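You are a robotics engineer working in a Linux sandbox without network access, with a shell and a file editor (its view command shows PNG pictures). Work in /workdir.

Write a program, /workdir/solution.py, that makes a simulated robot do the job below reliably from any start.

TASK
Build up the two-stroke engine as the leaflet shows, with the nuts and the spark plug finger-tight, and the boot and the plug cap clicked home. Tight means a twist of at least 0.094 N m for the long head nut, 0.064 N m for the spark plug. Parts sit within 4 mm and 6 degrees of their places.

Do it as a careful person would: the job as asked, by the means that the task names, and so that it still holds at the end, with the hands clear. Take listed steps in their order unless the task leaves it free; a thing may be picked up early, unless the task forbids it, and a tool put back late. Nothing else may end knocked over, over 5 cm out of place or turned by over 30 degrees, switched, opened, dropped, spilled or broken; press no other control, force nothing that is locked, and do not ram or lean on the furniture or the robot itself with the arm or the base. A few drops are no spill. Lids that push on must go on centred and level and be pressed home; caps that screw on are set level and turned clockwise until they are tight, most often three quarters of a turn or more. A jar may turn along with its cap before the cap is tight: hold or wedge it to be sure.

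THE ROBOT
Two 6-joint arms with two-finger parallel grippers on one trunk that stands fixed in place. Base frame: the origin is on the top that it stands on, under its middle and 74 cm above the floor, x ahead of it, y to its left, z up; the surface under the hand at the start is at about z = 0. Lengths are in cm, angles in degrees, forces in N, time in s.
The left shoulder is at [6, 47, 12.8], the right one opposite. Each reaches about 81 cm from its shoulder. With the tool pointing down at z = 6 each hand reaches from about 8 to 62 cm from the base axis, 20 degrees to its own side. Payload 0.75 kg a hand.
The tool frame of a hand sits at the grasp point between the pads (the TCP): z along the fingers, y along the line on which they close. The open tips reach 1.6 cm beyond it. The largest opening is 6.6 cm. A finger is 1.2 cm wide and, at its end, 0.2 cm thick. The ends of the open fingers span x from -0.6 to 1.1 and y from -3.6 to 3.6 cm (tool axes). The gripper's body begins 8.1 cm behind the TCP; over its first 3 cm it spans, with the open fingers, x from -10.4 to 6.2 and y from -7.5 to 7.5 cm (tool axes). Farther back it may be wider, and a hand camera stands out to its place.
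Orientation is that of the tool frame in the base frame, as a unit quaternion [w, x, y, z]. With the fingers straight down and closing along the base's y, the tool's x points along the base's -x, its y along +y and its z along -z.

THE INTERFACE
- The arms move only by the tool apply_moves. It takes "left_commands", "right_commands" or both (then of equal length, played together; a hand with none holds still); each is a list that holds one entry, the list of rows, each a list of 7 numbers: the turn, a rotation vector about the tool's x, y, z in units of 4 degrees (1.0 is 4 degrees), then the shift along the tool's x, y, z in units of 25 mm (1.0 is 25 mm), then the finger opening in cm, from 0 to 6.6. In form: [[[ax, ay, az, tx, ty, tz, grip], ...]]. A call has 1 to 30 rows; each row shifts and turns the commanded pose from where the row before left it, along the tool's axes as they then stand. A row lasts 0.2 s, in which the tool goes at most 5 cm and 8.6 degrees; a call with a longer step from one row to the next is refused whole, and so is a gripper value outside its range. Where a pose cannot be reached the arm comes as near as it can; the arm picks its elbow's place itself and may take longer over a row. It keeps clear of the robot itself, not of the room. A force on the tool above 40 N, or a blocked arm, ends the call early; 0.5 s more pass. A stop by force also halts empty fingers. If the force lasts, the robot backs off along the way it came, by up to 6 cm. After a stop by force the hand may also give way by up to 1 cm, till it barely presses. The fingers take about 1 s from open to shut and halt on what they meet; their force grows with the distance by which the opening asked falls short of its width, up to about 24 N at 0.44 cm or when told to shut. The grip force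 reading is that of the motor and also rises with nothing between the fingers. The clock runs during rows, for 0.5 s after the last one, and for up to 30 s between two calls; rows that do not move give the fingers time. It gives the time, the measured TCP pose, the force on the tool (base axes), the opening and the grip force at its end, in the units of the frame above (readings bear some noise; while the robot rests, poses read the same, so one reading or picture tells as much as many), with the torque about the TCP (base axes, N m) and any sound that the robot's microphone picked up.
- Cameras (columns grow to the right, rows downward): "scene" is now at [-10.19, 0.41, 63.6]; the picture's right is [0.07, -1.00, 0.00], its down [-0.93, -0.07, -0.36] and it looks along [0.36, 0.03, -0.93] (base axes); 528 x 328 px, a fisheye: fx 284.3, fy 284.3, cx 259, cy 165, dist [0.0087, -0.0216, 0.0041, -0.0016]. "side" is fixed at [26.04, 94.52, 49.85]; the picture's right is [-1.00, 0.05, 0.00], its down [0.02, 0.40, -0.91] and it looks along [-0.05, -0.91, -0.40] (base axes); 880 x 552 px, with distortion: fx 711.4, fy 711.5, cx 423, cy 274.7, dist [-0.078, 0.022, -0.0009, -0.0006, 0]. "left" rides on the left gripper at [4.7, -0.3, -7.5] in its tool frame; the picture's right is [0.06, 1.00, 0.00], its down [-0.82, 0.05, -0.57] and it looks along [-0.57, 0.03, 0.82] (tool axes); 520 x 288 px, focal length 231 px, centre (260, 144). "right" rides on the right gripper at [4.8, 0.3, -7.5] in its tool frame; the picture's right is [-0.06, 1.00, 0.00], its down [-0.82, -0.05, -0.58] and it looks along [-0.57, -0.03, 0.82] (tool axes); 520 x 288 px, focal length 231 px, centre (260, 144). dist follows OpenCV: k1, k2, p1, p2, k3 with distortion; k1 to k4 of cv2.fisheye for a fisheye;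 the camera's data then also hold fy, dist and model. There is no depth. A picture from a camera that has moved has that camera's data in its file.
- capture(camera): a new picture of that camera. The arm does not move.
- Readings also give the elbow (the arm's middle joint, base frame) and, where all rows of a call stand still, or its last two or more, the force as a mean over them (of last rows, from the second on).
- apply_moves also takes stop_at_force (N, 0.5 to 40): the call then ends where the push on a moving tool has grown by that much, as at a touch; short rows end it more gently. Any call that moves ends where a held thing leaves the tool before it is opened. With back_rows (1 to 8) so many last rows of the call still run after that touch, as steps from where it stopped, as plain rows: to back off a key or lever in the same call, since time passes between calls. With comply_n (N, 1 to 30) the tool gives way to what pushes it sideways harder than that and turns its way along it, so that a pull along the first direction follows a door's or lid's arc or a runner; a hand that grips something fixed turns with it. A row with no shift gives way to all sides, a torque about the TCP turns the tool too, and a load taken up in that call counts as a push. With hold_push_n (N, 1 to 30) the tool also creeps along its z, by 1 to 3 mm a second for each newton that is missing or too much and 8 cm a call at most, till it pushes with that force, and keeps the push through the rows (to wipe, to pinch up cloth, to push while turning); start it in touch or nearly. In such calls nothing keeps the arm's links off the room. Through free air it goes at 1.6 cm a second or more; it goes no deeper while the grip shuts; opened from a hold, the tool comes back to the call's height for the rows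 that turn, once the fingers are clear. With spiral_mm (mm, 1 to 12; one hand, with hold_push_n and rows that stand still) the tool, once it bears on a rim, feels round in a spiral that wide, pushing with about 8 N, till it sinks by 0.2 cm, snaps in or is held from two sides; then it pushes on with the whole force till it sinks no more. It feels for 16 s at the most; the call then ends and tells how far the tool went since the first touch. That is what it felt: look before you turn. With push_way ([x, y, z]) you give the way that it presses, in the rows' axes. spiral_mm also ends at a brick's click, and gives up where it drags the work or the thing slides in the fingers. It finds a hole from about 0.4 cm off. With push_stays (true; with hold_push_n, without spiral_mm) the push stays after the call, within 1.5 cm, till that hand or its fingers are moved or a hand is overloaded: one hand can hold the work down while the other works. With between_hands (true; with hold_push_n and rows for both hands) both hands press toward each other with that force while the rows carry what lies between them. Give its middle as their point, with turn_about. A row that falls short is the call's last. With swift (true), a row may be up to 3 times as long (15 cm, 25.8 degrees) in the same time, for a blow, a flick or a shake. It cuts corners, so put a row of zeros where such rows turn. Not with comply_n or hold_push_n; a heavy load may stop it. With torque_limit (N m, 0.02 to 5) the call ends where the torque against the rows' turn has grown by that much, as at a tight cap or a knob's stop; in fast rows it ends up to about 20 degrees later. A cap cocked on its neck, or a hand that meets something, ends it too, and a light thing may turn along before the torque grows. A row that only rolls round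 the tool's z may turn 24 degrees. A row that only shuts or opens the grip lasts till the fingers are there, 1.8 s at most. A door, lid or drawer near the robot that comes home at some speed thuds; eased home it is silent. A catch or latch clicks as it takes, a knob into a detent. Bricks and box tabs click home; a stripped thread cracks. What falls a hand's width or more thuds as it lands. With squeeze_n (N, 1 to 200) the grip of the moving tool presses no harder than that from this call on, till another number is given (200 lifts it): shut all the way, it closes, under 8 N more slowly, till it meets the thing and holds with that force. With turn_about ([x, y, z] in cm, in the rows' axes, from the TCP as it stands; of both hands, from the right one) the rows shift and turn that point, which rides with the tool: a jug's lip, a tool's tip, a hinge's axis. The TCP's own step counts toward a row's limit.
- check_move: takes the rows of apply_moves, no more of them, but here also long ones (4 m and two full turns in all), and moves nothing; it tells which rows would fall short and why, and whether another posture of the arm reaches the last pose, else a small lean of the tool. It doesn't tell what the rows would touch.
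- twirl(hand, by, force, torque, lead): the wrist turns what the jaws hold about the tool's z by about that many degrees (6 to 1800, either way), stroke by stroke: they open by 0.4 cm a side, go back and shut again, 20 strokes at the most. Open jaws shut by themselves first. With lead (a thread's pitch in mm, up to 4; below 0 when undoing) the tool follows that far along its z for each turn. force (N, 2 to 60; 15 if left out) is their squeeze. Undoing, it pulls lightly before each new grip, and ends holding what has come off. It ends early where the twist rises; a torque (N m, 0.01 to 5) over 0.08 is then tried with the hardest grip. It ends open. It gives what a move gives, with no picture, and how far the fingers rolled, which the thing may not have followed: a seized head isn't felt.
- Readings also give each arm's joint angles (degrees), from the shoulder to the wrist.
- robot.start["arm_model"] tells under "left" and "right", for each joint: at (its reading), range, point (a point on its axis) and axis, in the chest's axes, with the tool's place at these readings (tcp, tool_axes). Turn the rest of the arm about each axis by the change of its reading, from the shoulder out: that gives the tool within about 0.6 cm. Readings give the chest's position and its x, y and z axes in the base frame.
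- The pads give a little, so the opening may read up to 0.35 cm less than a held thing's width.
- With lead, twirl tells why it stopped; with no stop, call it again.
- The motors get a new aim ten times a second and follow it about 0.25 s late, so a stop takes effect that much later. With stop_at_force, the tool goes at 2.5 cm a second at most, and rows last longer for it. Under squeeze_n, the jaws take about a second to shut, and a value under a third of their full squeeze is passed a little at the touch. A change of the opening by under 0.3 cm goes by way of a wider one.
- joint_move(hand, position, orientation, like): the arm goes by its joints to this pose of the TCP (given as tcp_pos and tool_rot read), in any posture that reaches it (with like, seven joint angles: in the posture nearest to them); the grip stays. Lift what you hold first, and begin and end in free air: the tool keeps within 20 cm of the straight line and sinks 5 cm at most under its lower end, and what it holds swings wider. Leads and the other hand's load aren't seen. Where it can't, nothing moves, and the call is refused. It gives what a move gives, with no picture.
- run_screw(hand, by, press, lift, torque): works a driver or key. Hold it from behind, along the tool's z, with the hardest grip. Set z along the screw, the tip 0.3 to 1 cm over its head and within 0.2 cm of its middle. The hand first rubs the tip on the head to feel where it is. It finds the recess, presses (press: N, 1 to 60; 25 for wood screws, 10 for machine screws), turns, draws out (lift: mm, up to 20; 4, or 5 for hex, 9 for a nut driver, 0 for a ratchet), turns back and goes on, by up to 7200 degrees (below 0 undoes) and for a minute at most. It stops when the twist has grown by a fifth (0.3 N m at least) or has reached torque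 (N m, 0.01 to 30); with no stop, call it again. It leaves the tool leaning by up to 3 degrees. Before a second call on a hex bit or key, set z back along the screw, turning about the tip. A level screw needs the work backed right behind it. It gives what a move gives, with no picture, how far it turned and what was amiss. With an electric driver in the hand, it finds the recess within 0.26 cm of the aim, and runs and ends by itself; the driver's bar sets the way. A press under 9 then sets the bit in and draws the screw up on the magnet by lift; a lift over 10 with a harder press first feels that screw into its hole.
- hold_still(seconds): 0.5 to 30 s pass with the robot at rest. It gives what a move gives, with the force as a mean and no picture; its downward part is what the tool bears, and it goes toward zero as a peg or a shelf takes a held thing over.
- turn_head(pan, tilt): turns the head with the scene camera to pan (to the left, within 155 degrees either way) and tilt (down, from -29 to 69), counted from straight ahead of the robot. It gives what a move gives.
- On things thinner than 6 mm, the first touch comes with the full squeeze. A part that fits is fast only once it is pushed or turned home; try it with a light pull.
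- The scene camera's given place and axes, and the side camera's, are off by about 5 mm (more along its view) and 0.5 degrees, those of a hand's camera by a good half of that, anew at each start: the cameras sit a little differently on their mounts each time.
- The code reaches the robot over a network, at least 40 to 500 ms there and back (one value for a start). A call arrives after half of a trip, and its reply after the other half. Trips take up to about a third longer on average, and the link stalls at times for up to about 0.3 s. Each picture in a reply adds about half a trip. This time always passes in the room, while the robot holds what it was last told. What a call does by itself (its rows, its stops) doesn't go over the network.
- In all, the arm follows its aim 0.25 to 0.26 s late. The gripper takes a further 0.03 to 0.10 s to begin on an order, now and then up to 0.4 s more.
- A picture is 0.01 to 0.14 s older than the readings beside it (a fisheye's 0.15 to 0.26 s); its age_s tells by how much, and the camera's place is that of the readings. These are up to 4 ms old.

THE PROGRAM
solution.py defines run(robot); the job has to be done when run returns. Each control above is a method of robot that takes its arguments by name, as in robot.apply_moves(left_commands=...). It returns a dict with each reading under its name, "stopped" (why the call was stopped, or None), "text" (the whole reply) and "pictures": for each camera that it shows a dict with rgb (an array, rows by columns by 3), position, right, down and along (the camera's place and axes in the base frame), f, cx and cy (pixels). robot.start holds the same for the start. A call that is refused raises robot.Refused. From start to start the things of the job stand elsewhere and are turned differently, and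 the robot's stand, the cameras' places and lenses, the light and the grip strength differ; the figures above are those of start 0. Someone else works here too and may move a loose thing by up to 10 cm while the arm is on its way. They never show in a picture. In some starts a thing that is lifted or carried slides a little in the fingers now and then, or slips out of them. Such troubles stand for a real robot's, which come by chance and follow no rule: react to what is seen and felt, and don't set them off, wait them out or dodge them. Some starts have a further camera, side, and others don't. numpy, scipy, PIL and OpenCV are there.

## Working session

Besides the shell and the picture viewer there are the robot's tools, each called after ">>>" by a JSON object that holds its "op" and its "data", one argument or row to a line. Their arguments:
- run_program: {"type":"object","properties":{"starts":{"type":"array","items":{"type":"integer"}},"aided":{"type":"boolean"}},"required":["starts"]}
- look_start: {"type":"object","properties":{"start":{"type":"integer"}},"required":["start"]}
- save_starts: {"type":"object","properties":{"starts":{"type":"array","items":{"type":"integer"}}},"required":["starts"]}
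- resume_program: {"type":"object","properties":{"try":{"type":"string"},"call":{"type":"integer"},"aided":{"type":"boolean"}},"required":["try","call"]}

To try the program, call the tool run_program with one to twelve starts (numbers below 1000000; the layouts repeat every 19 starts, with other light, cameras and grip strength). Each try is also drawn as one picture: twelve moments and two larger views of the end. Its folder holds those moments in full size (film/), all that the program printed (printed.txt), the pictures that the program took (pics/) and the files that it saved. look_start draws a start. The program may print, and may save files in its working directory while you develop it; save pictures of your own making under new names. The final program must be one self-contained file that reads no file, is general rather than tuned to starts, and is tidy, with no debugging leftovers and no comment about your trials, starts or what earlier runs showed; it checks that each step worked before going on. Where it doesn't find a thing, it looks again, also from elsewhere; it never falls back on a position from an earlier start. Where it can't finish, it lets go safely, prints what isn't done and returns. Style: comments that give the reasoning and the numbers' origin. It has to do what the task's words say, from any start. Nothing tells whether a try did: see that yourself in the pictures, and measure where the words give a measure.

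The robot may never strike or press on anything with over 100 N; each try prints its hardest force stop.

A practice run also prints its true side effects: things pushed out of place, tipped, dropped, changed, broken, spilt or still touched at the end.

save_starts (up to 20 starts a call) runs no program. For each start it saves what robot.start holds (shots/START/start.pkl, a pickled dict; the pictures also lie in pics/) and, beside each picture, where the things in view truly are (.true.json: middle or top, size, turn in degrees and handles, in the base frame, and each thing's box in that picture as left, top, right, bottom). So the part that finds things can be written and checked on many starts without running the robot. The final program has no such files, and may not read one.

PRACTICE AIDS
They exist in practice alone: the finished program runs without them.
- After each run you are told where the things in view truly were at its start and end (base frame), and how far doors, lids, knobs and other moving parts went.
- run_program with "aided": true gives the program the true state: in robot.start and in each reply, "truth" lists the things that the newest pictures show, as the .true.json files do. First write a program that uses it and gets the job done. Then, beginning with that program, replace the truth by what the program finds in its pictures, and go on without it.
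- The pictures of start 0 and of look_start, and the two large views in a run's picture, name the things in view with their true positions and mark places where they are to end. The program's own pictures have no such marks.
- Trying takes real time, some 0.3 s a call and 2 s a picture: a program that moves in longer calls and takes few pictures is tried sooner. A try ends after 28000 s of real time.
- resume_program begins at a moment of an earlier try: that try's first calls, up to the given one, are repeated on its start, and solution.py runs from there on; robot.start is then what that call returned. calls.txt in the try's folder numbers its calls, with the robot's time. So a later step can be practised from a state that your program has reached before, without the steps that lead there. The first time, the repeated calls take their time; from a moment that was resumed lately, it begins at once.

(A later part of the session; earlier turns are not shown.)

```bash
cd /workdir; sed -n 95,125p src/b_vision.py; cat src/d_belief.py src/e_arm.py
```

```text
        along = np.sqrt(((gy * nx - gx * ny) ** 2).mean(2))
        before, here, after = across[:, :-2], across[:, 1:-1], across[:, 2:]
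        clean = np.maximum(here - 1.5 * along[:, 1:-1], 0)
        merit = (here > before) * (here >= after) * clean / (clean + 0.5) * np.exp(-(t[1:-1] / reach) ** 2)
        best = np.arange(len(uv)), merit.argmax(1)
        peak = 0.25 * (before - after)[best] / np.minimum((before + after - 2 * here)[best], -1e-6)
        weight = (merit[best] > 0) * clean[best] ** 2 / (clean[best] ** 2 + 0.2 ** 2)
        return t[1:-1][best[1]] + np.clip(peak, -0.5, 0.5), weight


class Outline:
    """The edges of a shape that show in a view, given its pose T and those of the things that
    may hide it (pairs of shape and pose), all in the camera's frame."""

    def __init__(self, view, shape, T, others=(), limit=1500):
        self.view = view
        eye = inv(T)[:3, 3]
        k = shape.facing(eye)
        k = k[shape.length[k] > 0]
        Q = place(T, shape.edge[k])
        k = k[(Q[:, 2] > 1) & view.inside(view.project(Q))]
        sparse = max(1, len(k) // (3 * limit))
        k = k[::sparse]
        # An edge counts as hidden by what lies over 0.6 mm in front of it.
        rays = shape.edge[k] - eye
        k = k[shape.entry(eye, rays)[0] > 1 - 0.06 / length(rays)]
        for other, To in others:
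            back = inv(To)
            rays = place(T, shape.edge[k]) @ back[:3, :3].T
            k = k[other.entry(back[:3, 3], rays)[0] > 1 - 0.15 / length(rays)]
        stride = 1 + len(k) // limit


# ======================================================================================
# What is known: one Kalman filter over the things' poses and the arms' and cameras' errors.
# ======================================================================================

def spread(shift, tilt, rise=None, yaw=None):
    """The covariance of a nudge from its deviations; those along and about z may differ."""
    return np.diag([shift, shift, shift if rise is None else rise, tilt, tilt, tilt if yaw is None else yaw]) ** 2.0


def about_pivot(lever):
    """What a nudge about the point that lies lever away from a pose's origin does to the pose."""
    A = np.eye(6)
    A[:3, 3:] = np.radians(np.cross(np.eye(3), lever))
    return A


def pivoted(covariance, lever):
    """The same doubt, with the turns about that point."""
    return about_pivot(lever) @ covariance @ about_pivot(lever).T


class Unknown:
    """A pose, or six joint angles, with its six rows in the filter."""

    def __init__(self, belief, value, covariance):
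        self.belief, self.rows = belief, np.arange(6) + len(belief.covariance)
        belief.covariance = np.pad(belief.covariance, (0, 6))
        belief.unknowns.append(self)
        self.reset(value, covariance)

    @property
    def covariance(self):
        return self.belief.covariance[np.ix_(self.rows, self.rows)]

    def reset(self, value, covariance):
        self.value = value
        self.loosen(covariance, keep=0)

    def loosen(self, covariance, keep=1.0):
        """Add doubt, after scaling the old error by keep."""
        self.belief.covariance[self.rows] *= keep
        self.belief.covariance[:, self.rows] *= keep
        self.belief.covariance[np.ix_(self.rows, self.rows)] += covariance

    def shifted(self, d):
        return self.value + d if self.value.ndim == 1 else nudged(self.value, d)


class Belief:
    def __init__(self):
        self.unknowns, self.covariance = [], np.zeros((0, 0))

    def loosen_together(self, things, covariance):
        """Add the doubt that the things have moved as one, turning about the first of them."""
        A = np.zeros((len(self.covariance), 6))
        for thing in things:
            A[thing.rows] = about_pivot((things[0].T - thing.T)[:3, 3])
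        self.covariance = self.covariance + A @ covariance @ A.T

    def linear(self, chain, unknowns):
        """The pose chain(), its change with the unknowns that it depends on, and its covariance."""
        T, J = chain(), np.zeros((6, len(self.covariance)))
        for unknown in unknowns:
            value = unknown.value
            for row, d in zip(unknown.rows, 1e-4 * np.eye(6)):
                unknown.value = unknown.shifted(d)
                J[:, row] = slight(chain(), T) / 1e-4
                unknown.value = value
        return T, J, J @ self.covariance @ J.T

    def learn(self, chain, unknowns, d, H):
        """Take in a fit which found chain() to be nudged by d, with the information H in all."""
        T0, J, covariance = self.linear(chain, unknowns)
        gained, values = H - np.linalg.inv(covariance), [u.value for u in self.unknowns]
        change, reached = np.zeros(len(self.covariance)), np.zeros(6)
        # The first errors are some degrees, too much for one linear step.
        for _ in range(1 + 2 * (np.abs(d).max() > 0.3)):
            if change.any():
                T, J, covariance = self.linear(chain, unknowns)
                reached = offset(T, T0)
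            gain = self.covariance @ J.T @ np.linalg.inv(np.eye(6) + gained @ covariance)
            change = gain @ (H @ d - gained @ (reached - J @ change))
            for unknown, value in zip(self.unknowns, values):
                unknown.value = value
                unknown.value = unknown.shifted(change[unknown.rows])
        self.covariance = self.covariance - gain @ gained @ J @ self.covariance
        self.covariance = (self.covariance + self.covariance.T) / 2


class Thing(Unknown):
    """A thing with its pose: in the base frame, or in the tool's frame while a hand holds it."""

    def __init__(self, belief, name, shape, T, covariance):
        super().__init__(belief, T, covariance)
        self.name, self.shape, self.weight = name, shape, WEIGHTS.get(name, 0.1)
        self.hand, self.built_in, self.clicked = None, False, False
        self.turned = 0           # degrees that it has been screwed in
        self.hung = None          # the vertical in the tool's frame when it was last seen in the fingers
        self.made_sure = False    # whether it has just been seen from close by

    @property
    def T(self):
        return self.hand.tool() @ self.value if self.hand else self.value

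    @property
    def middle(self):
        return place(self.T, self.shape.middle)


# ======================================================================================
# An arm. Its joints stick, so it is steered joint by joint, each aim leading by the friction.
# ======================================================================================

# From the arm's model: shoulder to elbow (set off by CROOK degrees), on to the wrist, on to the TCP.
UPPER_ARM, CROOK, FOREARM, HAND = 30.594, 11.31, 30.0, 20.0
# The joints' ranges, less a margin and less the stretched elbow and straight wrist.
JOINT_LOW, JOINT_HIGH = np.array([[-170, -99, 28, -168, 12, -169], [170, 66, 170, 168, 122, 169]])
DOWN = np.diag([-1.0, 1, -1])
WIDE = 6.6
PINCH = np.array([0.38, 0, 1.2])    # the middle of the pads' tips, in the tool's frame
STIFFNESS = np.array([3.6, 3.6, 3.2, 0.45, 0.55, 0.31])    # N m for a degree that a joint trails its aim
JITTER = np.array([0.07, 0.09, 0.11, 0.13, 0.13, 0.1])    # degrees by which a joint's short move misses
# What a joint's aim must lead it by, in degrees: four shares of the arm's weight that the motors
# don't bear, six pulls that change with the posture, and six frictions. Each arm learns its own.
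DRAG = np.r_[0.2, 0.55, 0.4, -0.08, np.zeros(6), 0.28, 0.45, 0.42, 0.15, 0.15, 0.28]
DRAG_SPREAD = np.r_[0.15, 0.2, 0.15, 0.08, np.full(6, 0.2), 0.08, 0.12, 0.12, 0.07, 0.07, 0.07]


def about(axis, degrees):
    """Rotation matrices about one axis for any number of angles."""
    K = np.cross(np.eye(3), axis)
    a = np.radians(degrees)[..., None, None]
    return np.eye(3) + np.sin(a) * K + (1 - np.cos(a)) * (K @ K)


def forward(shoulder, q):
    """The tool's poses and the elbow's places for joint angles q (..., 6)."""
    waist = about(Z, q[..., 0])
    elbow = shoulder + UPPER_ARM * (waist @ about(Y, q[..., 1] + CROOK))[..., 2]
    forearm = waist @ about(Y, q[..., 1] + q[..., 2])
    T = np.tile(np.eye(4), (*q.shape[:-1], 1, 1))
    T[..., :3, :3] = forearm @ about(Z, q[..., 3]) @ about(Y, q[..., 4]) @ about(Z, q[..., 5])
    T[..., :3, 3] = elbow + FOREARM * forearm[..., 2] + HAND * T[..., :3, 2]
    return T, elbow


def corner(side, other, opposite):
    """The angle between two sides of a triangle."""
    return np.degrees(np.arccos(np.clip((side ** 2 + other ** 2 - opposite ** 2) / (2 * side * other), -1, 1)))


def inverse(shoulder, T):
    """Joint angles, elbow up, for the tool's poses T (..., 4, 4); out of reach it is stretched."""
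    def arc(y, x):
        return np.degrees(np.arctan2(y, x))
    x, y, z = np.moveaxis(T[..., :3, 3] - HAND * T[..., :3, 2] - shoulder, -1, 0)
    reach, lean = np.sqrt(x * x + y * y + z * z), arc(np.hypot(x, y), z)
    upper, fore = lean - corner(UPPER_ARM, reach, FOREARM) - CROOK, lean + corner(FOREARM, reach, UPPER_ARM)
    M = np.swapaxes(about(Z, arc(y, x)) @ about(Y, fore), -1, -2) @ T[..., :3, :3]
    return np.stack([arc(y, x), upper, fore - upper, arc(M[..., 1, 2], M[..., 0, 2]),
                     arc(np.hypot(M[..., 0, 2], M[..., 1, 2]), M[..., 2, 2]), arc(M[..., 2, 1], -M[..., 2, 0])], -1)


def leeway(q):
    """Degrees to the nearest joint's limit; below zero the angles cannot be taken up."""
    return np.minimum(q - JOINT_LOW, JOINT_HIGH - q).min(-1)


def down(newtons):
    return np.r_[-newtons * Z, 0, 0, 0]


def backed(T, distance):
    """The tool drawn back half upward and half along its fingers."""
    T = np.array(T)
    T[..., :3, 3] += distance * unit(Z - T[..., :3, 2])
    return T


def read_pose(reply, side):
    w, x, y, z = reply[side + "_tool_rot"]
    return pose(reply[side + "_tcp_pos"], Rotation.from_quat([x, y, z, w]).as_matrix())


class Arm:
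    def __init__(self, robot, side, belief):
        self.robot, self.side, self.load = robot, side, None
        self.shoulder = np.array([6, 47 if side == "left" else -47, 12.8])
        self.parking = pose((24, self.shoulder[1], 31), DOWN)    # above everything, out of the other's way
        # The true hand is off its readings by a constant error in each joint, a shift of the
        # base, and a small rest that changes with the posture. The camera sits a little off, too.
        self.errors = Unknown(belief, np.zeros(6), 1.8 ** 2 * np.eye(6))
        self.base = Unknown(belief, np.eye(4), spread(0.25, 0.03))
        self.rest = Unknown(belief, np.zeros(6), spread(0.05, 0.12))
        self.lens = View(robot.start["pictures"][side])
        self.mount = Unknown(belief, inv(read_pose(robot.start, side)) @ self.lens.T, spread(0.3, 0.35))
        self.unknowns = [self.errors, self.base, self.rest, self.mount]
        self.drag, self.drag_doubt = DRAG.copy(), np.diag(DRAG_SPREAD ** 2)
        self.q, self.grip, self.barred = None, WIDE, []    # barred: aims that the robot would not take up
        self.note(robot.start)
        self.aim, self.adrift = self.q, True

    def note(self, reply):
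        """Take the joint angles from a reply; the TCP's reading is the finer one and trims them."""
        self.reply, self.width = reply, reply[self.side + "_grip_width"]
        heard = re.findall(r"\b(snap|pop)\b", reply["text"].partition("heard:")[2]) if self.load else ()
        for sound in heard:
            self.load.clicked = sound == "snap"
        q = np.delete(reply[self.side + "_joint angles"], 2)
        if self.side == "left":
            q = q * (-1, 1, 1, -1, 1, -1)
        T = forward(self.shoulder, q)[0]
        weights = 1 / np.array([0.015] * 3 + [0.06] * 3)
        J, gap = self.jacobian(q, np.zeros(3)) * weights[:, None], offset(read_pose(reply, self.side), T) * weights
        q = q + np.linalg.solve(J.T @ J + np.eye(6) / 0.04 ** 2, J.T @ gap)
        if self.q is not None:
            keep = np.exp(-length(q - self.q) / 25)
            self.rest.value = self.rest.value * keep
            self.rest.loosen((1 - keep ** 2) * spread(0.05, 0.12), keep)
            keep = np.r_[np.ones(4), np.full(6, 0.99 * keep ** 0.4), np.ones(6)]
            self.drag = self.drag * keep
            self.drag_doubt = self.drag_doubt * np.outer(keep, keep) + np.diag((1 - keep ** 2) * DRAG_SPREAD ** 2)
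        self.q = q

    @property
    def dropped(self):
        """Whether the jaws have shut on what they should hold; the thinnest grip is 0.9 cm wide."""
        return self.load is not None and self.width < 0.4

    def jacobian(self, q, point):
        """The nudge of a point of the tool for one degree of each joint."""
        T = forward(self.shoulder, q + np.vstack([np.zeros(6), 1e-4 * np.eye(6)]))[0] @ pose(point)
        return np.array([slight(moved, T[0]) for moved in T[1:]]).T / 1e-4

    def tool(self):
        """The true pose of the tool, as far as it is known."""
        return nudged(self.base.value @ forward(self.shoulder, self.q + self.errors.value)[0], self.rest.value)

    def camera(self):
        return self.tool() @ self.mount.value

    def joints(self, T):
        """The readings at which the tool truly has the pose or poses T."""
        T = np.array(T)
        T[..., :3, 3] -= self.rest.value[:3]
        T[..., :3, :3] = turn(-self.rest.value[3:]) @ T[..., :3, :3]
        return inverse(self.shoulder, inv(self.base.value) @ T) - self.errors.value

    def within_reach(self, T):
        """The pose or poses T, tipped about the pinch toward the shoulder as far as the elbow needs."""
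        reach = (UPPER_ARM + FOREARM) * np.cos(np.radians(JOINT_LOW[2] + 4 + self.errors.value[2] - CROOK) / 2)
        T, away = T @ pose(PINCH), T[..., :3, 3] - place(self.base.value, self.shoulder)
        now = corner(1, 1, length(unit(away) - T[..., :3, 2]))
        tips = np.maximum(now - corner(length(away), HAND, reach), 0)[..., None] * unit(np.cross(T[..., :3, 2], away))
        T[..., :3, :3] = Rotation.from_rotvec(tips, degrees=True).as_matrix() @ T[..., :3, :3]
        return T @ pose(-PINCH)

    def send(self, aims, **options):
        """Play one row for each aim, more where a step is too long. False if a torque limit ended it."""
        rows, longest = [], np.array([4.6, 8]) * (3 if options.get("swift") else 1)
        for aim in aims:
            for parts in itertools.count(1):
                T = forward(self.shoulder, np.linspace(self.aim, aim, parts + 1))[0]
                steps = [(step[:3, 3], rotvec(step)) for step in np.linalg.inv(T[:-1]) @ T[1:]]
                if (length(steps) < longest).all():
                    break
            rows += [[*map(float, spin / 4), *map(float, shift / 2.5), float(self.grip)] for shift, spin in steps]
            self.aim = aim
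        for i in range(0, len(rows), 30):
            reply = self.robot.apply_moves(**{self.side + "_commands": [rows[i:i + 30]]}, **options)
            self.note(reply)
            if reply["stopped"] or "short by" in reply["text"]:
                # The robot has put its aim somewhere near the hand, we don't know just where.
                self.aim, self.adrift = self.q, True
                if "torque_limit" in options and "torque" in str(reply["stopped"]):
                    return False
                self.barred += [aims[-1]] * ("short by" in reply["text"])
                raise Trouble(f"the {self.side} arm stopped: {reply['stopped'] or 'out of reach'}")
            if self.dropped:
                raise Trouble("it has slipped out of the fingers")
        return True

    def sync(self):
        """In free air, a joint move to where the hand is makes its aim known again."""
        aim = self.q + self.lead(self.q)
        T = forward(self.shoulder, aim)[0]
        x, y, z, w = Rotation.from_matrix(T[:3, :3]).as_quat().tolist()
        try:
            self.note(self.robot.joint_move(hand=self.side, position=T[:3, 3].tolist(), orientation=[w, x, y, z],
                                            like=list(self.reply[self.side + "_joint angles"])))
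        except self.robot.Refused:
            return    # too near something; the next occasion will do
        self.aim, self.adrift = aim, False

    def drag_terms(self, q, way):
        """The factors of the drag's entries for each joint, at q and moving that way (-1, 0 or 1)."""
        T, elbow = forward(self.shoulder, q + np.vstack([np.zeros(6), 1e-3 * np.eye(6)]))
        heights = np.c_[elbow[:, 2] / 30, (T[:, 2, 3] - HAND * T[:, 2, 2]) / 30, T[:, 2, 2], T[:, 2, 0]]
        levers = (heights[1:] - heights[0]) / np.radians(1e-3)
        levers[:3, 2:] *= STIFFNESS[4] / STIFFNESS[1]
        return np.c_[levers, np.eye(6), np.diag(way)]

    def lead(self, q, way=np.zeros(6), push=np.zeros(6)):
        """How far the aims must lead q for the hand to bear its load and give a push (N and N m)."""
        wrench = np.r_[(push[:3] + (self.load.weight if self.load else 0) * Z) * np.degrees(0.01), push[3:]]
        return self.drag_terms(q, way) @ self.drag + wrench @ self.jacobian(q, PINCH) / STIFFNESS

    def follow(self, path, push=None, **options):
        """Take the joints through path, a row for each entry, and end with no lead for friction
        left, so that they do not creep on. With no push it is free air, where a miss teaches the drag."""
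        steps = np.diff(path, axis=0, prepend=[self.q])
        if np.abs(steps).max() > 35:
            raise Trouble(f"the {self.side} wrist would have to flip")
        ways = np.sign(steps) * (np.abs(steps) > 0.003)
        wrench = np.zeros(6) if push is None else np.asarray(push, float)
        aims = [q + self.lead(q, way, wrench) for q, way in zip(path, ways)]
        done = self.send([*aims, aims[-1], path[-1] + self.lead(path[-1], push=wrench)], **options)
        if done and push is None:
            moved = ways[-1] != 0
            A, miss = self.drag_terms(self.q, ways[-1])[moved], (aims[-1] - self.q - self.lead(self.q, ways[-1]))[moved]
            gain = self.drag_doubt @ A.T @ np.linalg.inv(A @ self.drag_doubt @ A.T + 0.15 ** 2 * np.eye(len(A)))
            self.drag, self.drag_doubt = self.drag + gain @ np.clip(miss, -0.7, 0.7), self.drag_doubt - gain @ A @ self.drag_doubt
        return done

    def line(self, T, speed=1.0, **options):
        """Move the tool straight to T by speed cm a row, slowing at the end."""
        here = self.tool()
        d = offset(T, here)
        count = 1 + int(1.5 * max(length(d[:3]), length(d[3:]) / 4) / speed)
        shares = np.sin(np.linspace(0, np.pi / 2, count + 1)[1:])
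        return self.follow(self.joints(many_nudged(here, np.outer(shares, d))), **options)

    def draw_back(self, distance=3):
        """Take the open fingers off the part between them."""
        self.line(self.within_reach(backed(self.tool(), distance)), 0.8, push=down(0))

    def gap(self, T, point):
        return offset(T @ pose(point), self.tool() @ pose(point))

    def step(self, T, point, tolerance, **options):
        """Move a point of the tool, and its axes, toward where they are in T. tolerance holds six
        lengths and angles that count alike. Every joint that moves ends a little off, so only those
        move that are expected to do more good than harm. False if there are none."""
        gap = self.gap(T, point) / tolerance
        J = self.jacobian(self.q + self.errors.value, point) / np.array(tolerance)[:, None]
        best, change = gap @ gap - 0.5, None
        for chosen in list(itertools.product((0, 1), repeat=6))[1:]:
            turns = np.linalg.lstsq(J * chosen, gap, rcond=None)[0]
            loss = ((gap - J @ turns) ** 2).sum() + ((JITTER * J * chosen) ** 2).sum()
            if loss < best and np.abs(turns).max() < 10:
                best, change = loss, turns * chosen
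        return change is not None and self.follow([self.q + 0.6 * change, self.q + change], **options)

    def settle(self, T, point, tolerance, tries=6):
        """Take steps till the point is within tolerance or none would help. If two steps leave it
        2 mm too high, something is in the way. Returns the gap left."""
        for steps in range(tries):
            gap = self.gap(T, point)
            if np.abs(gap / tolerance).max() < 1 or steps > 1 and gap[2] < -0.2 or not self.step(T, point, tolerance):
                break
        return self.gap(T, point)

    def jaws(self, opening, **options):
        self.grip = float(np.clip(opening, 0, WIDE))
        return self.send([self.aim] * 2, **options)
```

```bash
cd /workdir; cat src/f_scene.py src/g_finding.py
```

```text
# ======================================================================================
# The scene: looking at the things, and moving a hand among them without touching any.
# ======================================================================================

def hand_points():
    """Points on the gripper and a finger, each with the radius that covers the gaps between them."""
    def cover(solid, spacing, radius):
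        points = solid.skin(spacing)
        return np.c_[points, np.full(len(points), radius)]
    body = [box(-1.8, 2.1, -7.6, 7.6, -10.3, -7.9, "grey"), box(-3.6, 3.2, -2.3, 2.3, -14, -9, "grey"),
            box(-11, -4, -2.7, 2.7, -14, -11.5, "grey"), box(-9.6, -7, -2.7, 2.7, -11.5, -9.9, "grey"),
            box(-3, 3, -3, 3, -22, -14, "grey")]
    body = [cover(solid, 1.6, 0.8) for solid in body] + [cover(box(2.5, 6.1, -0.9, 0.9, -9.2, -7.2, "grey"), 0.7, 0.3)]
    fine, coarse = cover(FINGERS[1].solids[0], 0.3, 0.1), cover(FINGERS[1].solids[0], 0.8, 0.3)
    return np.vstack(body), np.vstack([fine[fine[:, 2] > -0.2], coarse[coarse[:, 2] <= -0.2],
                                       cover(box(-2.5, 2.5, 0.6, 2.7, -7.5, -4.2, "grey"), 1.1, 0.5)])


BODY_POINTS, FINGER_POINTS = hand_points()


def hand_at(opening):
    finger = FINGER_POINTS + (0, opening / 2, 0, 0)
    return np.vstack([BODY_POINTS, finger, finger * (1, -1, 1, 1)])


HAND_CORNERS = hand_at(2)[ConvexHull(hand_at(2)[:, :3]).vertices]

# The robot's own fixed parts: the head's mast on its foot, and each arm's base with its box behind.
MAST = Shape([rod(5.3, 0, 7, "grey", edged=False), Solid([(x - 0.16 * z, y, z) for z in (5, 50) for x, y in ring(3)], "grey")], 5)
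ARM_BASE = Shape([rod(11.4, 0, 1.5, "grey", sides=8, phase=22.5), rod(7, 0, 8, "grey"), rod(5, 8, 15, "grey"), box(-20, 0, -4.5, 4.5, 0, 5, "grey")], 5)


class Room:
    """The obstacles for one arm at one moment, leaving out some things and, if alone, the other arm."""

    def __init__(self, scene, arm, without=(), alone=False):
        self.arm, self.bench, self.rng = arm, inv(scene.bench.T), scene.rng
        other = scene.other(arm)
        clouds = [place(t.T, t.shape.skin(0.8 if t.shape is LEAFLET else 0.3)) for t in scene.things
                  if t not in (scene.bench, arm.load, *without)]
        wood = BENCH.skin(0.3)
        clouds += [place(scene.bench.T, wood[wood[:, 2] > 1]), MAST.skin(1.0)]
        clouds += [ARM_BASE.skin(1.0) + a.shoulder * (1, 1, 0) for a in (arm, other)]
        self.tree = cKDTree(np.vstack(clouds))
        self.other = cKDTree(self.points(other, other.q[None], other.width, None)[0][0] + 1000 * alone * Z)

    @staticmethod
    def points(arm, q, opening, load):
        """Points on the forearm, the hand and what it holds (a shape and its pose), with their radii."""
        local = hand_at(opening)
        if load:
            skin = place(load[1], load[0].skin(0.7))
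            local = np.vstack([local, np.c_[skin, np.full(len(skin), 0.2)]])
        T, elbow = forward(arm.shoulder, q + arm.errors.value)
        wrist = T[:, :3, 3] - HAND * T[:, :3, 2]
        forearm = elbow[:, None] + (wrist - elbow)[:, None] * np.linspace(0, 1, 13)[:, None]
        points = np.concatenate([local[:, :3] @ np.swapaxes(T[:, :3, :3], 1, 2) + T[:, None, :3, 3], forearm], 1)
        return place(arm.base.value, points), np.r_[local[:, 3], np.full(13, 3.8)]

    def clearance(self, q, opening, load=None, enough=2.5, higher=0, slim=1):
        """The gap between the arm and everything else at each of the joint angles q (n, 6),
        with the table taken to be so much higher, and the points' radii scaled by slim."""
        points, radii = self.points(self.arm, q, opening, load)
        gap = np.empty(points.shape[:2])
        for part, radius in ((slice(None, -13), 0.8), (slice(-13, None), 3.8)):
            gap[:, part] = self.tree.query(points[:, part], distance_upper_bound=enough + radius)[0]
        on_bench = place(self.bench, points)
        beside = np.maximum(np.maximum(MAT_LOW - on_bench, on_bench - MAT_HIGH)[..., :2].max(-1), 0)
        over_mat = on_bench[..., 2] - MAT_HIGH[2]
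        floor = np.minimum(on_bench[..., 2] - np.reshape(higher, (-1, 1)),
                           np.where(beside > 0, np.hypot(beside, np.maximum(over_mat, 0)), over_mat))
        # Walls and doors may stand close beside and behind the robot, so it keeps over its table.
        walls = np.minimum(66 - np.abs(points[..., 1]), points[..., 0] + 22)
        # The robot itself keeps a hand 8 to 9.5 cm off its own shoulder and the column below.
        column = points - self.arm.shoulder
        column[..., 2] = np.maximum(column[..., 2], 0)
        column = np.where(radii < 1, length(column) - 7.2 - 2.6 * slim, np.inf)
        gap = (np.min([gap, floor, walls, column], 0) - np.where(radii < 1, slim, 1) * radii).min(1)
        gap = np.min([gap] + [travel(q, aim) - 4 for aim in self.arm.barred], 0)
        return np.minimum(np.minimum(gap, enough), self.other.query(points[:, ::5], distance_upper_bound=11)[0].min(1) - 8)

    def way_out(self, opening):
        """How far the empty hand should draw back to have a cm to spare with the jaws at that opening."""
        arm, distances = self.arm, np.arange(7)
        q = np.array([arm.q] + [arm.joints(arm.within_reach(backed(arm.tool(), d))) for d in distances[1:]])
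        now, then = self.clearance(q, arm.width), self.clearance(q, max(arm.width, opening), enough=1.3)
        possible = np.logical_and.accumulate((now > min(now[0], 0.6) - 0.2) & (leeway(q) > -3))
        return distances[np.argmax(np.where(possible, then, -np.inf))] * (then[0] < 1)

    def route(self, goal, margin):
        """Corners of a way in joint space to goal that keeps the margin, or None. Near its two
        ends it may come as close as they are. It tries straight, then over the top, then at random."""
        arm, rng = self.arm, self.rng
        load = arm.load and (arm.load.shape, arm.load.value)
        ends, opening = np.array([arm.q, goal]), max(arm.width, arm.grip)
        gaps = self.clearance(ends, opening, load, margin)

        def free(a, b):
            q = np.linspace(a, b, 2 + int(travel(a, b) / 0.5))
            away = np.maximum(travel(q[:, None], ends) - 7, 0)
            need = np.minimum(margin, (gaps - 0.25 + 0.2 * away).min(1))
            # On the way it stays over the tallest part, since parts may not be where they were seen.
            higher = np.minimum(0.5 * away.min(1), 7)
            # The places that are checked lie as far apart as the gap that they need.
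            places = np.unique(np.cumsum(0.5 / np.maximum(need, 0.5)).astype(int), return_index=True)[1]
            return all((self.clearance(q[some], opening, load, margin, higher[some]) >= need[some]).all()
                       for some in (places[i::4] for i in range(min(4, len(places)))))

        def lifted(q, height):
            higher = inverse(arm.shoulder, raised(forward(arm.shoulder, q)[0], height))
            return higher if leeway(higher) > 0 else np.clip(q - (0, 1.3 * height, 0, 0, 0, 0), JOINT_LOW, JOINT_HIGH)

        def shortened(way):
            if len(way) < 3:
                return way
            last = next(i for i in range(len(way) - 1, 0, -1) if i == 1 or free(way[0], way[i]))
            return way[:1] + shortened(way[last:])
        if free(*ends):
            return list(ends)
        trees = [[[q]] for q in ends]
        for attempt in range(400):
            mine, theirs = trees[attempt % 2], trees[1 - attempt % 2]
            if attempt < 8:
                way, target = mine[-1], lifted(mine[0][0], 5 + 6 * (attempt // 2))
            else:
                target = ends[0] + rng.random() * (ends[1] - ends[0]) + rng.normal(size=6) * (20, 25, 25, 20, 20, 25) - (0, 15, 0, 0, 0, 0)
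                target = np.clip(target, JOINT_LOW, JOINT_HIGH)
                way = min(mine, key=lambda w: travel(w[-1], target))
                target = way[-1] + (target - way[-1]) * min(1, 30 / travel(way[-1], target))
            if free(way[-1], target):
                mine.append(way + [target])
                for meeting in sorted(theirs, key=lambda w: travel(w[-1], target))[:3]:
                    if free(target, meeting[-1]):
                        whole = mine[-1] + meeting[::-1]
                        return shortened(whole[::-1] if attempt % 2 else whole)
        return None


def travel(a, b):
    """About how many cm the hand moves between two sets of joint angles."""
    return length((a - b) * (0.9, 0.9, 0.7, 0.4, 0.45, 0.22))


def slack_in_fingers(part):
    """The covariance of how a held part may have moved since it was last seen: it slides downward between
    the pads, swings about them, and rolls if it is round. The pick itself may have shifted it any way."""
    downward, fresh = part.hand.tool()[2, :3] * (1, 0, 1), part.hung is None
    before, part.hung = downward if fresh else part.hung, downward
    slack = np.diag([0.2, 0.02, 0.2, 0.7, 6, 1] if fresh else [0.05, 0.02, 0.05, 0.7, 4, 1]) ** 2
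    slack[:3, :3] += 0.45 ** 2 * (np.outer(downward, downward) + np.outer(before, before)) / 2
    slack = pivoted(slack, PINCH - part.value[:3, 3])
    slack[3:, 3:] += np.outer(*[part.value[:3, 2]] * 2) * 10 ** 2 * (len(KINDS[part.name].turns) > 2)
    return slack


class Scene:
    def __init__(self, robot):
        self.robot, self.belief, self.things, self.rng = robot, Belief(), [], np.random.default_rng(0)
        self.arms = [Arm(robot, side, self.belief) for side in ("left", "right")]
        self.head = Unknown(self.belief, np.eye(4), spread(0.6, 0.5))    # the scene camera
        self.seeming = Unknown(self.belief, np.zeros(6), spread(0, 0))    # how far off a thing only looks
        self.bench = self.crankcase = None
        self.margin = 5.0    # cm that the arms keep off things; less once they are calibrated
        self.mishaps = 0     # in the present step

    def other(self, arm):
        return self.arms[arm is self.arms[0]]

    def add(self, name, shape, T, covariance):
        self.things.append(Thing(self.belief, name, shape, T, covariance))
        return self.things[-1]

    def allow_for_creep(self):
        """Work on the engine may drag it within its stops, and the mat over the table, by a mm or two."""
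        engine = [self.crankcase] + [t for t in self.things if t.built_in]
        self.belief.loosen_together(engine, spread(0.03, 0, 0, 0.1))
        self.belief.loosen_together(engine + [self.bench], spread(0.12, 0, 0, 0.15))

    def floor(self, points):
        """The height of the mat or the table under the points."""
        p = place(inv(self.bench.T), points)[..., :2]
        return self.bench.T[2, 3] + MAT_HIGH[2] * ((p > MAT_LOW[:2]) & (p < MAT_HIGH[:2])).all(-1)

    def move(self, arm, goal, opening=None, speed=4.5):
        """Take the arm round the obstacles to the joint angles goal, by up to speed cm a row."""
        if arm.adrift:
            arm.sync()
        room, opening = Room(self, arm), opening or arm.grip
        # Quick moves stray by some mm, so fingers that are still close to something first back off slowly.
        for _ in range(0 if arm.load else 2):
            distance = room.way_out(opening)
            if distance:
                say('  back out',distance,room.clearance(arm.q[None],max(arm.width,opening)))
                arm.draw_back(distance)
        arm.grip = opening
        way = leeway(goal) > -3 and (room.route(goal, self.margin) or room.route(goal, 0.6 * self.margin))
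        if not way:
            raise Trouble(f"the {arm.side} arm finds no way")
        path = []
        for a, b in zip(way, way[1:]):
            # Speed up and slow down within about three rows.
            count = 3 + int(max(travel(a, b) / speed, np.abs(a - b).max() / (4 * speed)))
            pace = np.minimum(np.minimum(np.arange(count), np.arange(count)[::-1]) + 0.5, 2.5).cumsum()
            path += list(a + np.outer(pace / pace[-1], b - a))
        arm.follow(path, swift=True)

    def parked(self, arm):
        return travel(arm.q, arm.joints(arm.parking)) < 8

    def park(self, arm):
        if not self.parked(arm):
            self.move(arm, arm.joints(arm.parking))

    def go(self, arm, T, opening=None, speed=4.5):
        """Take the tool to the pose T. One arm works at a time, so the other is parked first."""
        self.park(self.other(arm))
        self.move(arm, arm.joints(T), opening, speed)

    def try_look(self, arm, T, wanted=None, fingers=False):
        """Go to T with open jaws and look. None if the arm does not get there: another place may do."""
        try:
            self.go(arm, T, WIDE)
        except Trouble as trouble:
            print(f"looking round: {trouble}")
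            mishap(trouble)
            return None
        return self.look(arm, wanted, fingers)

    def overview(self):
        """A picture from the head, whose camera is off by about 5 mm and half a degree."""
        view = View(self.robot.capture(camera="scene")["pictures"]["scene"])
        self.head.reset(view.T, spread(0.6, 0.5))
        return view

    def look(self, arm, wanted=None, fingers=False):
        """Take a picture with the hand's camera and learn from the known things in it.
        Returns the view, whose scores tell how well each thing was borne out."""
        view = View(self.robot.capture(camera=arm.side)["pictures"][arm.side])
        self.study(view, arm, wanted, fingers)
        return view

    def study(self, view, arm, wanted=None, fingers=False):
        """Fit the held part, the biggest things in the view, and those wanted; arm None is the head.
        wanted gives for each thing the covariance of how it may have moved."""
        camera, errors = (arm.camera, arm.unknowns) if arm else (lambda: self.head.value, [self.head])
        held, slack = [arm.load] if arm and arm.load else [], dict(wanted or {})
        slack.update({thing: slack_in_fingers(thing) for thing in held})

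        def jaw(side):
            return inv(arm.mount.value) @ pose((0, side * arm.width / 2, 0))

        def seen(thing):
            return inv(arm.mount.value) @ thing.value if thing in held else inv(camera()) @ thing.T

        def size(thing):
            middle = place(seen(thing), thing.shape.middle)
            return thing.shape.radius / length(middle) * view.inside(view.project(middle), -60)

        def hiding(thing):
            return ([(FINGERS[side], jaw(side)) for side in FINGERS if arm]
                    + [(t.shape, seen(t)) for t in self.things if t is not thing])
        for side in FINGERS if fingers else ():
            self.measure(view, FINGERS[side], lambda: jaw(side), [arm.mount], [])
        # Big, well-known things come first: they fix the camera for the small ones.
        rest = sorted((t for t in self.things if t not in (self.crankcase, self.bench, *slack)), key=size)
        landmarks = [self.crankcase, self.bench] + [t for t in rest[::-1][:4] if size(t) > 0.03]
        for thing in dict.fromkeys([*held, *landmarks, *slack]):
            thing.loosen(spread(0.005, 0.01) * (thing is not self.bench))
            unknowns = [thing, arm.mount] if thing in held else [thing, *errors]
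            view.scores[thing] = self.measure(view, thing.shape, lambda: seen(thing), unknowns, hiding(thing), slack.get(thing))
        view.T = camera()
        view.on_bench = inv(self.bench.T) @ view.T
        view.fingers = [(FINGERS[side], jaw(side)) for side in FINGERS if arm]

    def measure(self, view, shape, seen, unknowns, others, slack=None):
        """Fit a shape whose pose in the camera's frame is seen(), and learn from it. Returns the share
        of its outline that was found. With slack, the first unknown is also taken to have jumped,
        and that is believed if it fits clearly better: the farther the jump, the more clearly."""
        def chain():
            return nudged(seen(), self.seeming.value)
        # Blur and glints shift an outline by up to a pixel, so a small thing's size tells little of its distance.
        line = np.r_[place(seen(), shape.middle), 0, 0, 0]
        line *= 0.8 * length(line) / (view.f[0] * shape.radius) * (shape.radius < SMALL)
        self.seeming.reset(np.zeros(6), np.outer(line, line))
        unknowns = [*unknowns, self.seeming]
        score, d, H, _ = self.fit(view, shape, chain, unknowns, others, 20)
        if slack is not None:
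            before = self.belief.covariance.copy()
            unknowns[0].loosen(slack)
            *jumped, surprise = self.fit(view, shape, chain, unknowns, others, 0)
            if jumped[0] - 0.012 * surprise > max(score + 0.04, 0.25):
                say('    jumped',unknowns[0].name,round(score,2),round(jumped[0],2),round(surprise),jumped[1])
                score, d, H = jumped
            else:
                self.belief.covariance = before
        if score > 0.25:
            self.belief.learn(chain, unknowns, d, H)
        return score

    def fit(self, view, shape, chain, unknowns, others, caution):
        """The score, nudge, information and chi squared of the best fit within the present doubt. Short
        outlines match by chance: it takes 25 pixels, and caution pixels for each pixel of doubt."""
        outline = Outline(view, shape, chain(), others, 800)
        if outline.weight.sum() < 25:
            return 0.0, None, None, 0
        T, _, covariance = self.belief.linear(chain, unknowns)
        information = np.linalg.inv(covariance)
        J = outline.misfit(T, 1)[2]
        doubt = np.sqrt(np.average(((J @ covariance) * J).sum(1), weights=outline.weight))
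        if outline.weight.sum() < caution * doubt:
            return 0.0, None, None, 0
        starts = [np.zeros(6)]
        if doubt > 1:
            rough = Outline(view, shape, T, others, 150)
            starts += list(search(lambda d, blur: rough.score(many_nudged(T, d), blur), covariance,
                                  1200 if doubt < 5 else 3000, 3))
        fits = [refine(outline, T, d, information, (2.5, 2, 1.5)) for d in starts]
        d, H = max(fits, key=lambda fit: outline.score(nudged(T, fit[0])) - 0.004 * fit[0] @ information @ fit[0])
        if doubt > 1:
            outline = Outline(view, shape, nudged(T, d), others, 800)
            d, H = refine(outline, T, d, information, (2, 1.5, 1.5))
        return float(outline.score(nudged(T, d))), d, H, d @ information @ d


# ======================================================================================
# Finding the engine, calibrating the arms on it, and looking over the table.
# ======================================================================================

def slid_to_fit(view, shape, T, span, step):
    """The pose that the view bears out best when T slides by up to span (x, y) and turns a little."""
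    outline = Outline(view, shape, inv(view.T) @ T, limit=150)
    shifts = itertools.product(*(np.arange(-s, s + step / 2, step) for s in span), np.arange(-12, 13, 2))
    poses = many_nudged(T, np.array([(x, y, 0, 0, 0, yaw) for x, y, yaw in shifts]))
    scores = [outline.score(inv(view.T) @ some, 2) for some in np.array_split(poses, 20)]
    return poses[np.argmax(np.concatenate(scores))]


def find_engine(scene):
    """Find the mat with the crankcase on it, and the leaflet, in a picture from the head."""
    for pan, tilt in ((0, 58), (15, 50), (-15, 66)):
        scene.robot.turn_head(pan=pan, tilt=tilt)
        view, scene.things = scene.overview(), []
        T = slid_to_fit(view, BENCH, pose((28, 0, 0)), (18, 15), 1.0)
        scene.bench = scene.add("bench", BENCH, T, spread(1, 0.01, 0.01, 1.5))
        scene.measure(view, BENCH, lambda: inv(scene.head.value) @ scene.bench.T, [scene.bench, scene.head], [])
        view.T = scene.head.value
        scene.crankcase = scene.add("crankcase", CRANKCASE, scene.bench.T, spread(0.5, 0.05, 0.02, 0.5))
        T = slid_to_fit(view, LEAFLET, scene.bench.T @ pose((22, 0, 0)), (8, 16), 1.0)
        leaflet = scene.add("leaflet", LEAFLET, T, spread(1, 0.1, 0.05, 2))
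        scene.study(view, None, {leaflet: None})
        if min(view.scores[t] for t in scene.things) > 0.3:
            return view
    raise Trouble("the engine is not to be seen")


def viewpoint(target, heading, tilt, distance):
    """The tool's pose for a look at target. The line of sight is 26 degrees off the fingers,
    which puts the target just between their tips."""
    R = turn(heading * Z) @ turn(-tilt * Y) @ DOWN
    return pose(target - R @ (turn(-26 * Y) @ Z * distance + (4.75, 0, -7.5)), R)


def calibrate(scene, arm):
    """Look at the crankcase from postures that differ in every joint, which tells their errors apart."""
    target, views = place(scene.bench.T, 8 * Z), []
    heading = bearing(target - arm.shoulder)
    for aside, tilt, distance in ((0, 10, 34), (35, 10, 30), (-35, 10, 30), (10, 35, 26), (-140, -25, 28),
                                  (0, 25, 34), (70, 0, 32), (-70, 0, 32)):
        T = viewpoint(target, heading + np.sign(heading) * aside, tilt, distance)
        q = arm.joints(T)
        if len(views) < 5 and leeway(q) > 0 and Room(scene, arm, alone=True).clearance(q[None], WIDE)[0] > 2:
            view = scene.try_look(arm, T, fingers=True)
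            views += [view] if view and view.scores[scene.crankcase] > 0.25 else []
    if len(views) < 3:
        raise Trouble(f"the {arm.side} hand's camera does not make out the crankcase")
    return views


def table_points(scene, spacing):
    """Points just over the mat and the table, as far as the hands reach, that nothing known covers."""
    p = np.stack(np.meshgrid(np.arange(-4, 62, spacing), np.arange(-56, 56, spacing), [0.0], indexing="ij"), -1).reshape(-1, 3)
    p[:, 2] = scene.floor(p) + 0.5
    free = (length(p[:, :2]) > 5.5) & (p[:, 0] < scene.bench.T[0, 3] + TABLE[0] - 2)
    for arm in scene.arms:
        free &= length((p - arm.shoulder)[:, :2]) > 9
    for thing in scene.things:
        if thing.shape in (CRANKCASE, LEAFLET):
            local = place(inv(thing.T), p)[:, :2]
            free &= ~((local > thing.shape.low[:2] + 0.5) & (local < thing.shape.high[:2] - 0.5)).all(1)
    return p, free


def sight_lines(scene, lens, camera, fingers, points, within, steep=0.55):
    """The directions to those of the points that a camera has in plain view; zero for the others."""
    Q = place(inv(camera), points)
    clear = (Q[:, 2] > 1) & lens.inside(lens.project(Q), 12) & (length(Q) < within)
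    tall = [(t.shape, inv(camera) @ t.T) for t in scene.things
            if t.built_in or t.name in ("crankcase", "leaflet", "barrel") and not t.hand]
    for shape, T in fingers + tall + [(MAST, inv(camera))]:
        back = inv(T)
        clear[clear] = shape.entry(back[:3, 3], Q[clear] @ back[:3, :3].T)[0] > 0.99
    lines = unit(points - camera[:3, 3])
    return lines * (clear & (lines[:, 2] < -steep))[:, None]


def tour(scene, points, views=(), sides=3, distance=33, most=8, wanted=None):
    """Take a hand's camera to the viewpoints that add most to the views, one after the other, till
    the points have been seen from that many sides. Yields the view from each."""
    rng, within = scene.rng, 1.5 * distance
    seen = [sight_lines(scene, v, scene.bench.T @ v.on_bench, v.fingers, points, within) for v in views]

    def new_side(lines, earlier):
        return lines.any(1) & np.all([(lines * other).sum(1) < 0.94 for other in earlier] or True, axis=0)
    count = np.sum([new_side(lines, seen[:i]) for i, lines in enumerate(seen)] or [np.zeros(len(points))], axis=0)
    options = []
    for arm in scene.arms if (count < sides).any() else ():
        jaws = [(FINGERS[side], inv(arm.mount.value) @ pose((0, side * WIDE / 2, 0))) for side in FINGERS]
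        tools = np.array([viewpoint(p, rng.uniform(0, 360), rng.uniform(-45, 20), distance)
                          for p in points[rng.integers(len(points), size=300)]])
        q, room = arm.joints(tools), Room(scene, arm, alone=True)
        options += [(arm, q[i], tools[i], sight_lines(scene, arm.lens, tools[i] @ arm.mount.value, jaws, points, within))
                    for i in np.nonzero(leeway(q) > 3)[0][:70] if room.clearance(q[i][None], WIDE, enough=3)[0] >= 2.5]
    for _ in range(min(most, len(options))):
        gains = np.array([new_side(lines, seen) @ (0.6 ** count * (count < sides)) for *_, lines in options])
        unparked = {arm: travel(arm.q, arm.joints(arm.parking)) for arm in scene.arms}
        best = np.argmax(gains / [80 + travel(arm.q, q) + unparked[scene.other(arm)] for arm, q, *_ in options])
        if gains[best] < 0.2 * len(points) / max(most, 8):
            return
        arm, _, T, lines = options.pop(best)
        view = scene.try_look(arm, T, wanted)
        if view:
            yield view
            count = count + new_side(lines, seen)
            seen.append(lines)


def survey(scene, points, views, sides=3, distance=33, most=8):
    """The views, and as many more as it takes to see the points well."""
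    return views + list(tour(scene, points, views, sides, distance, most))
```

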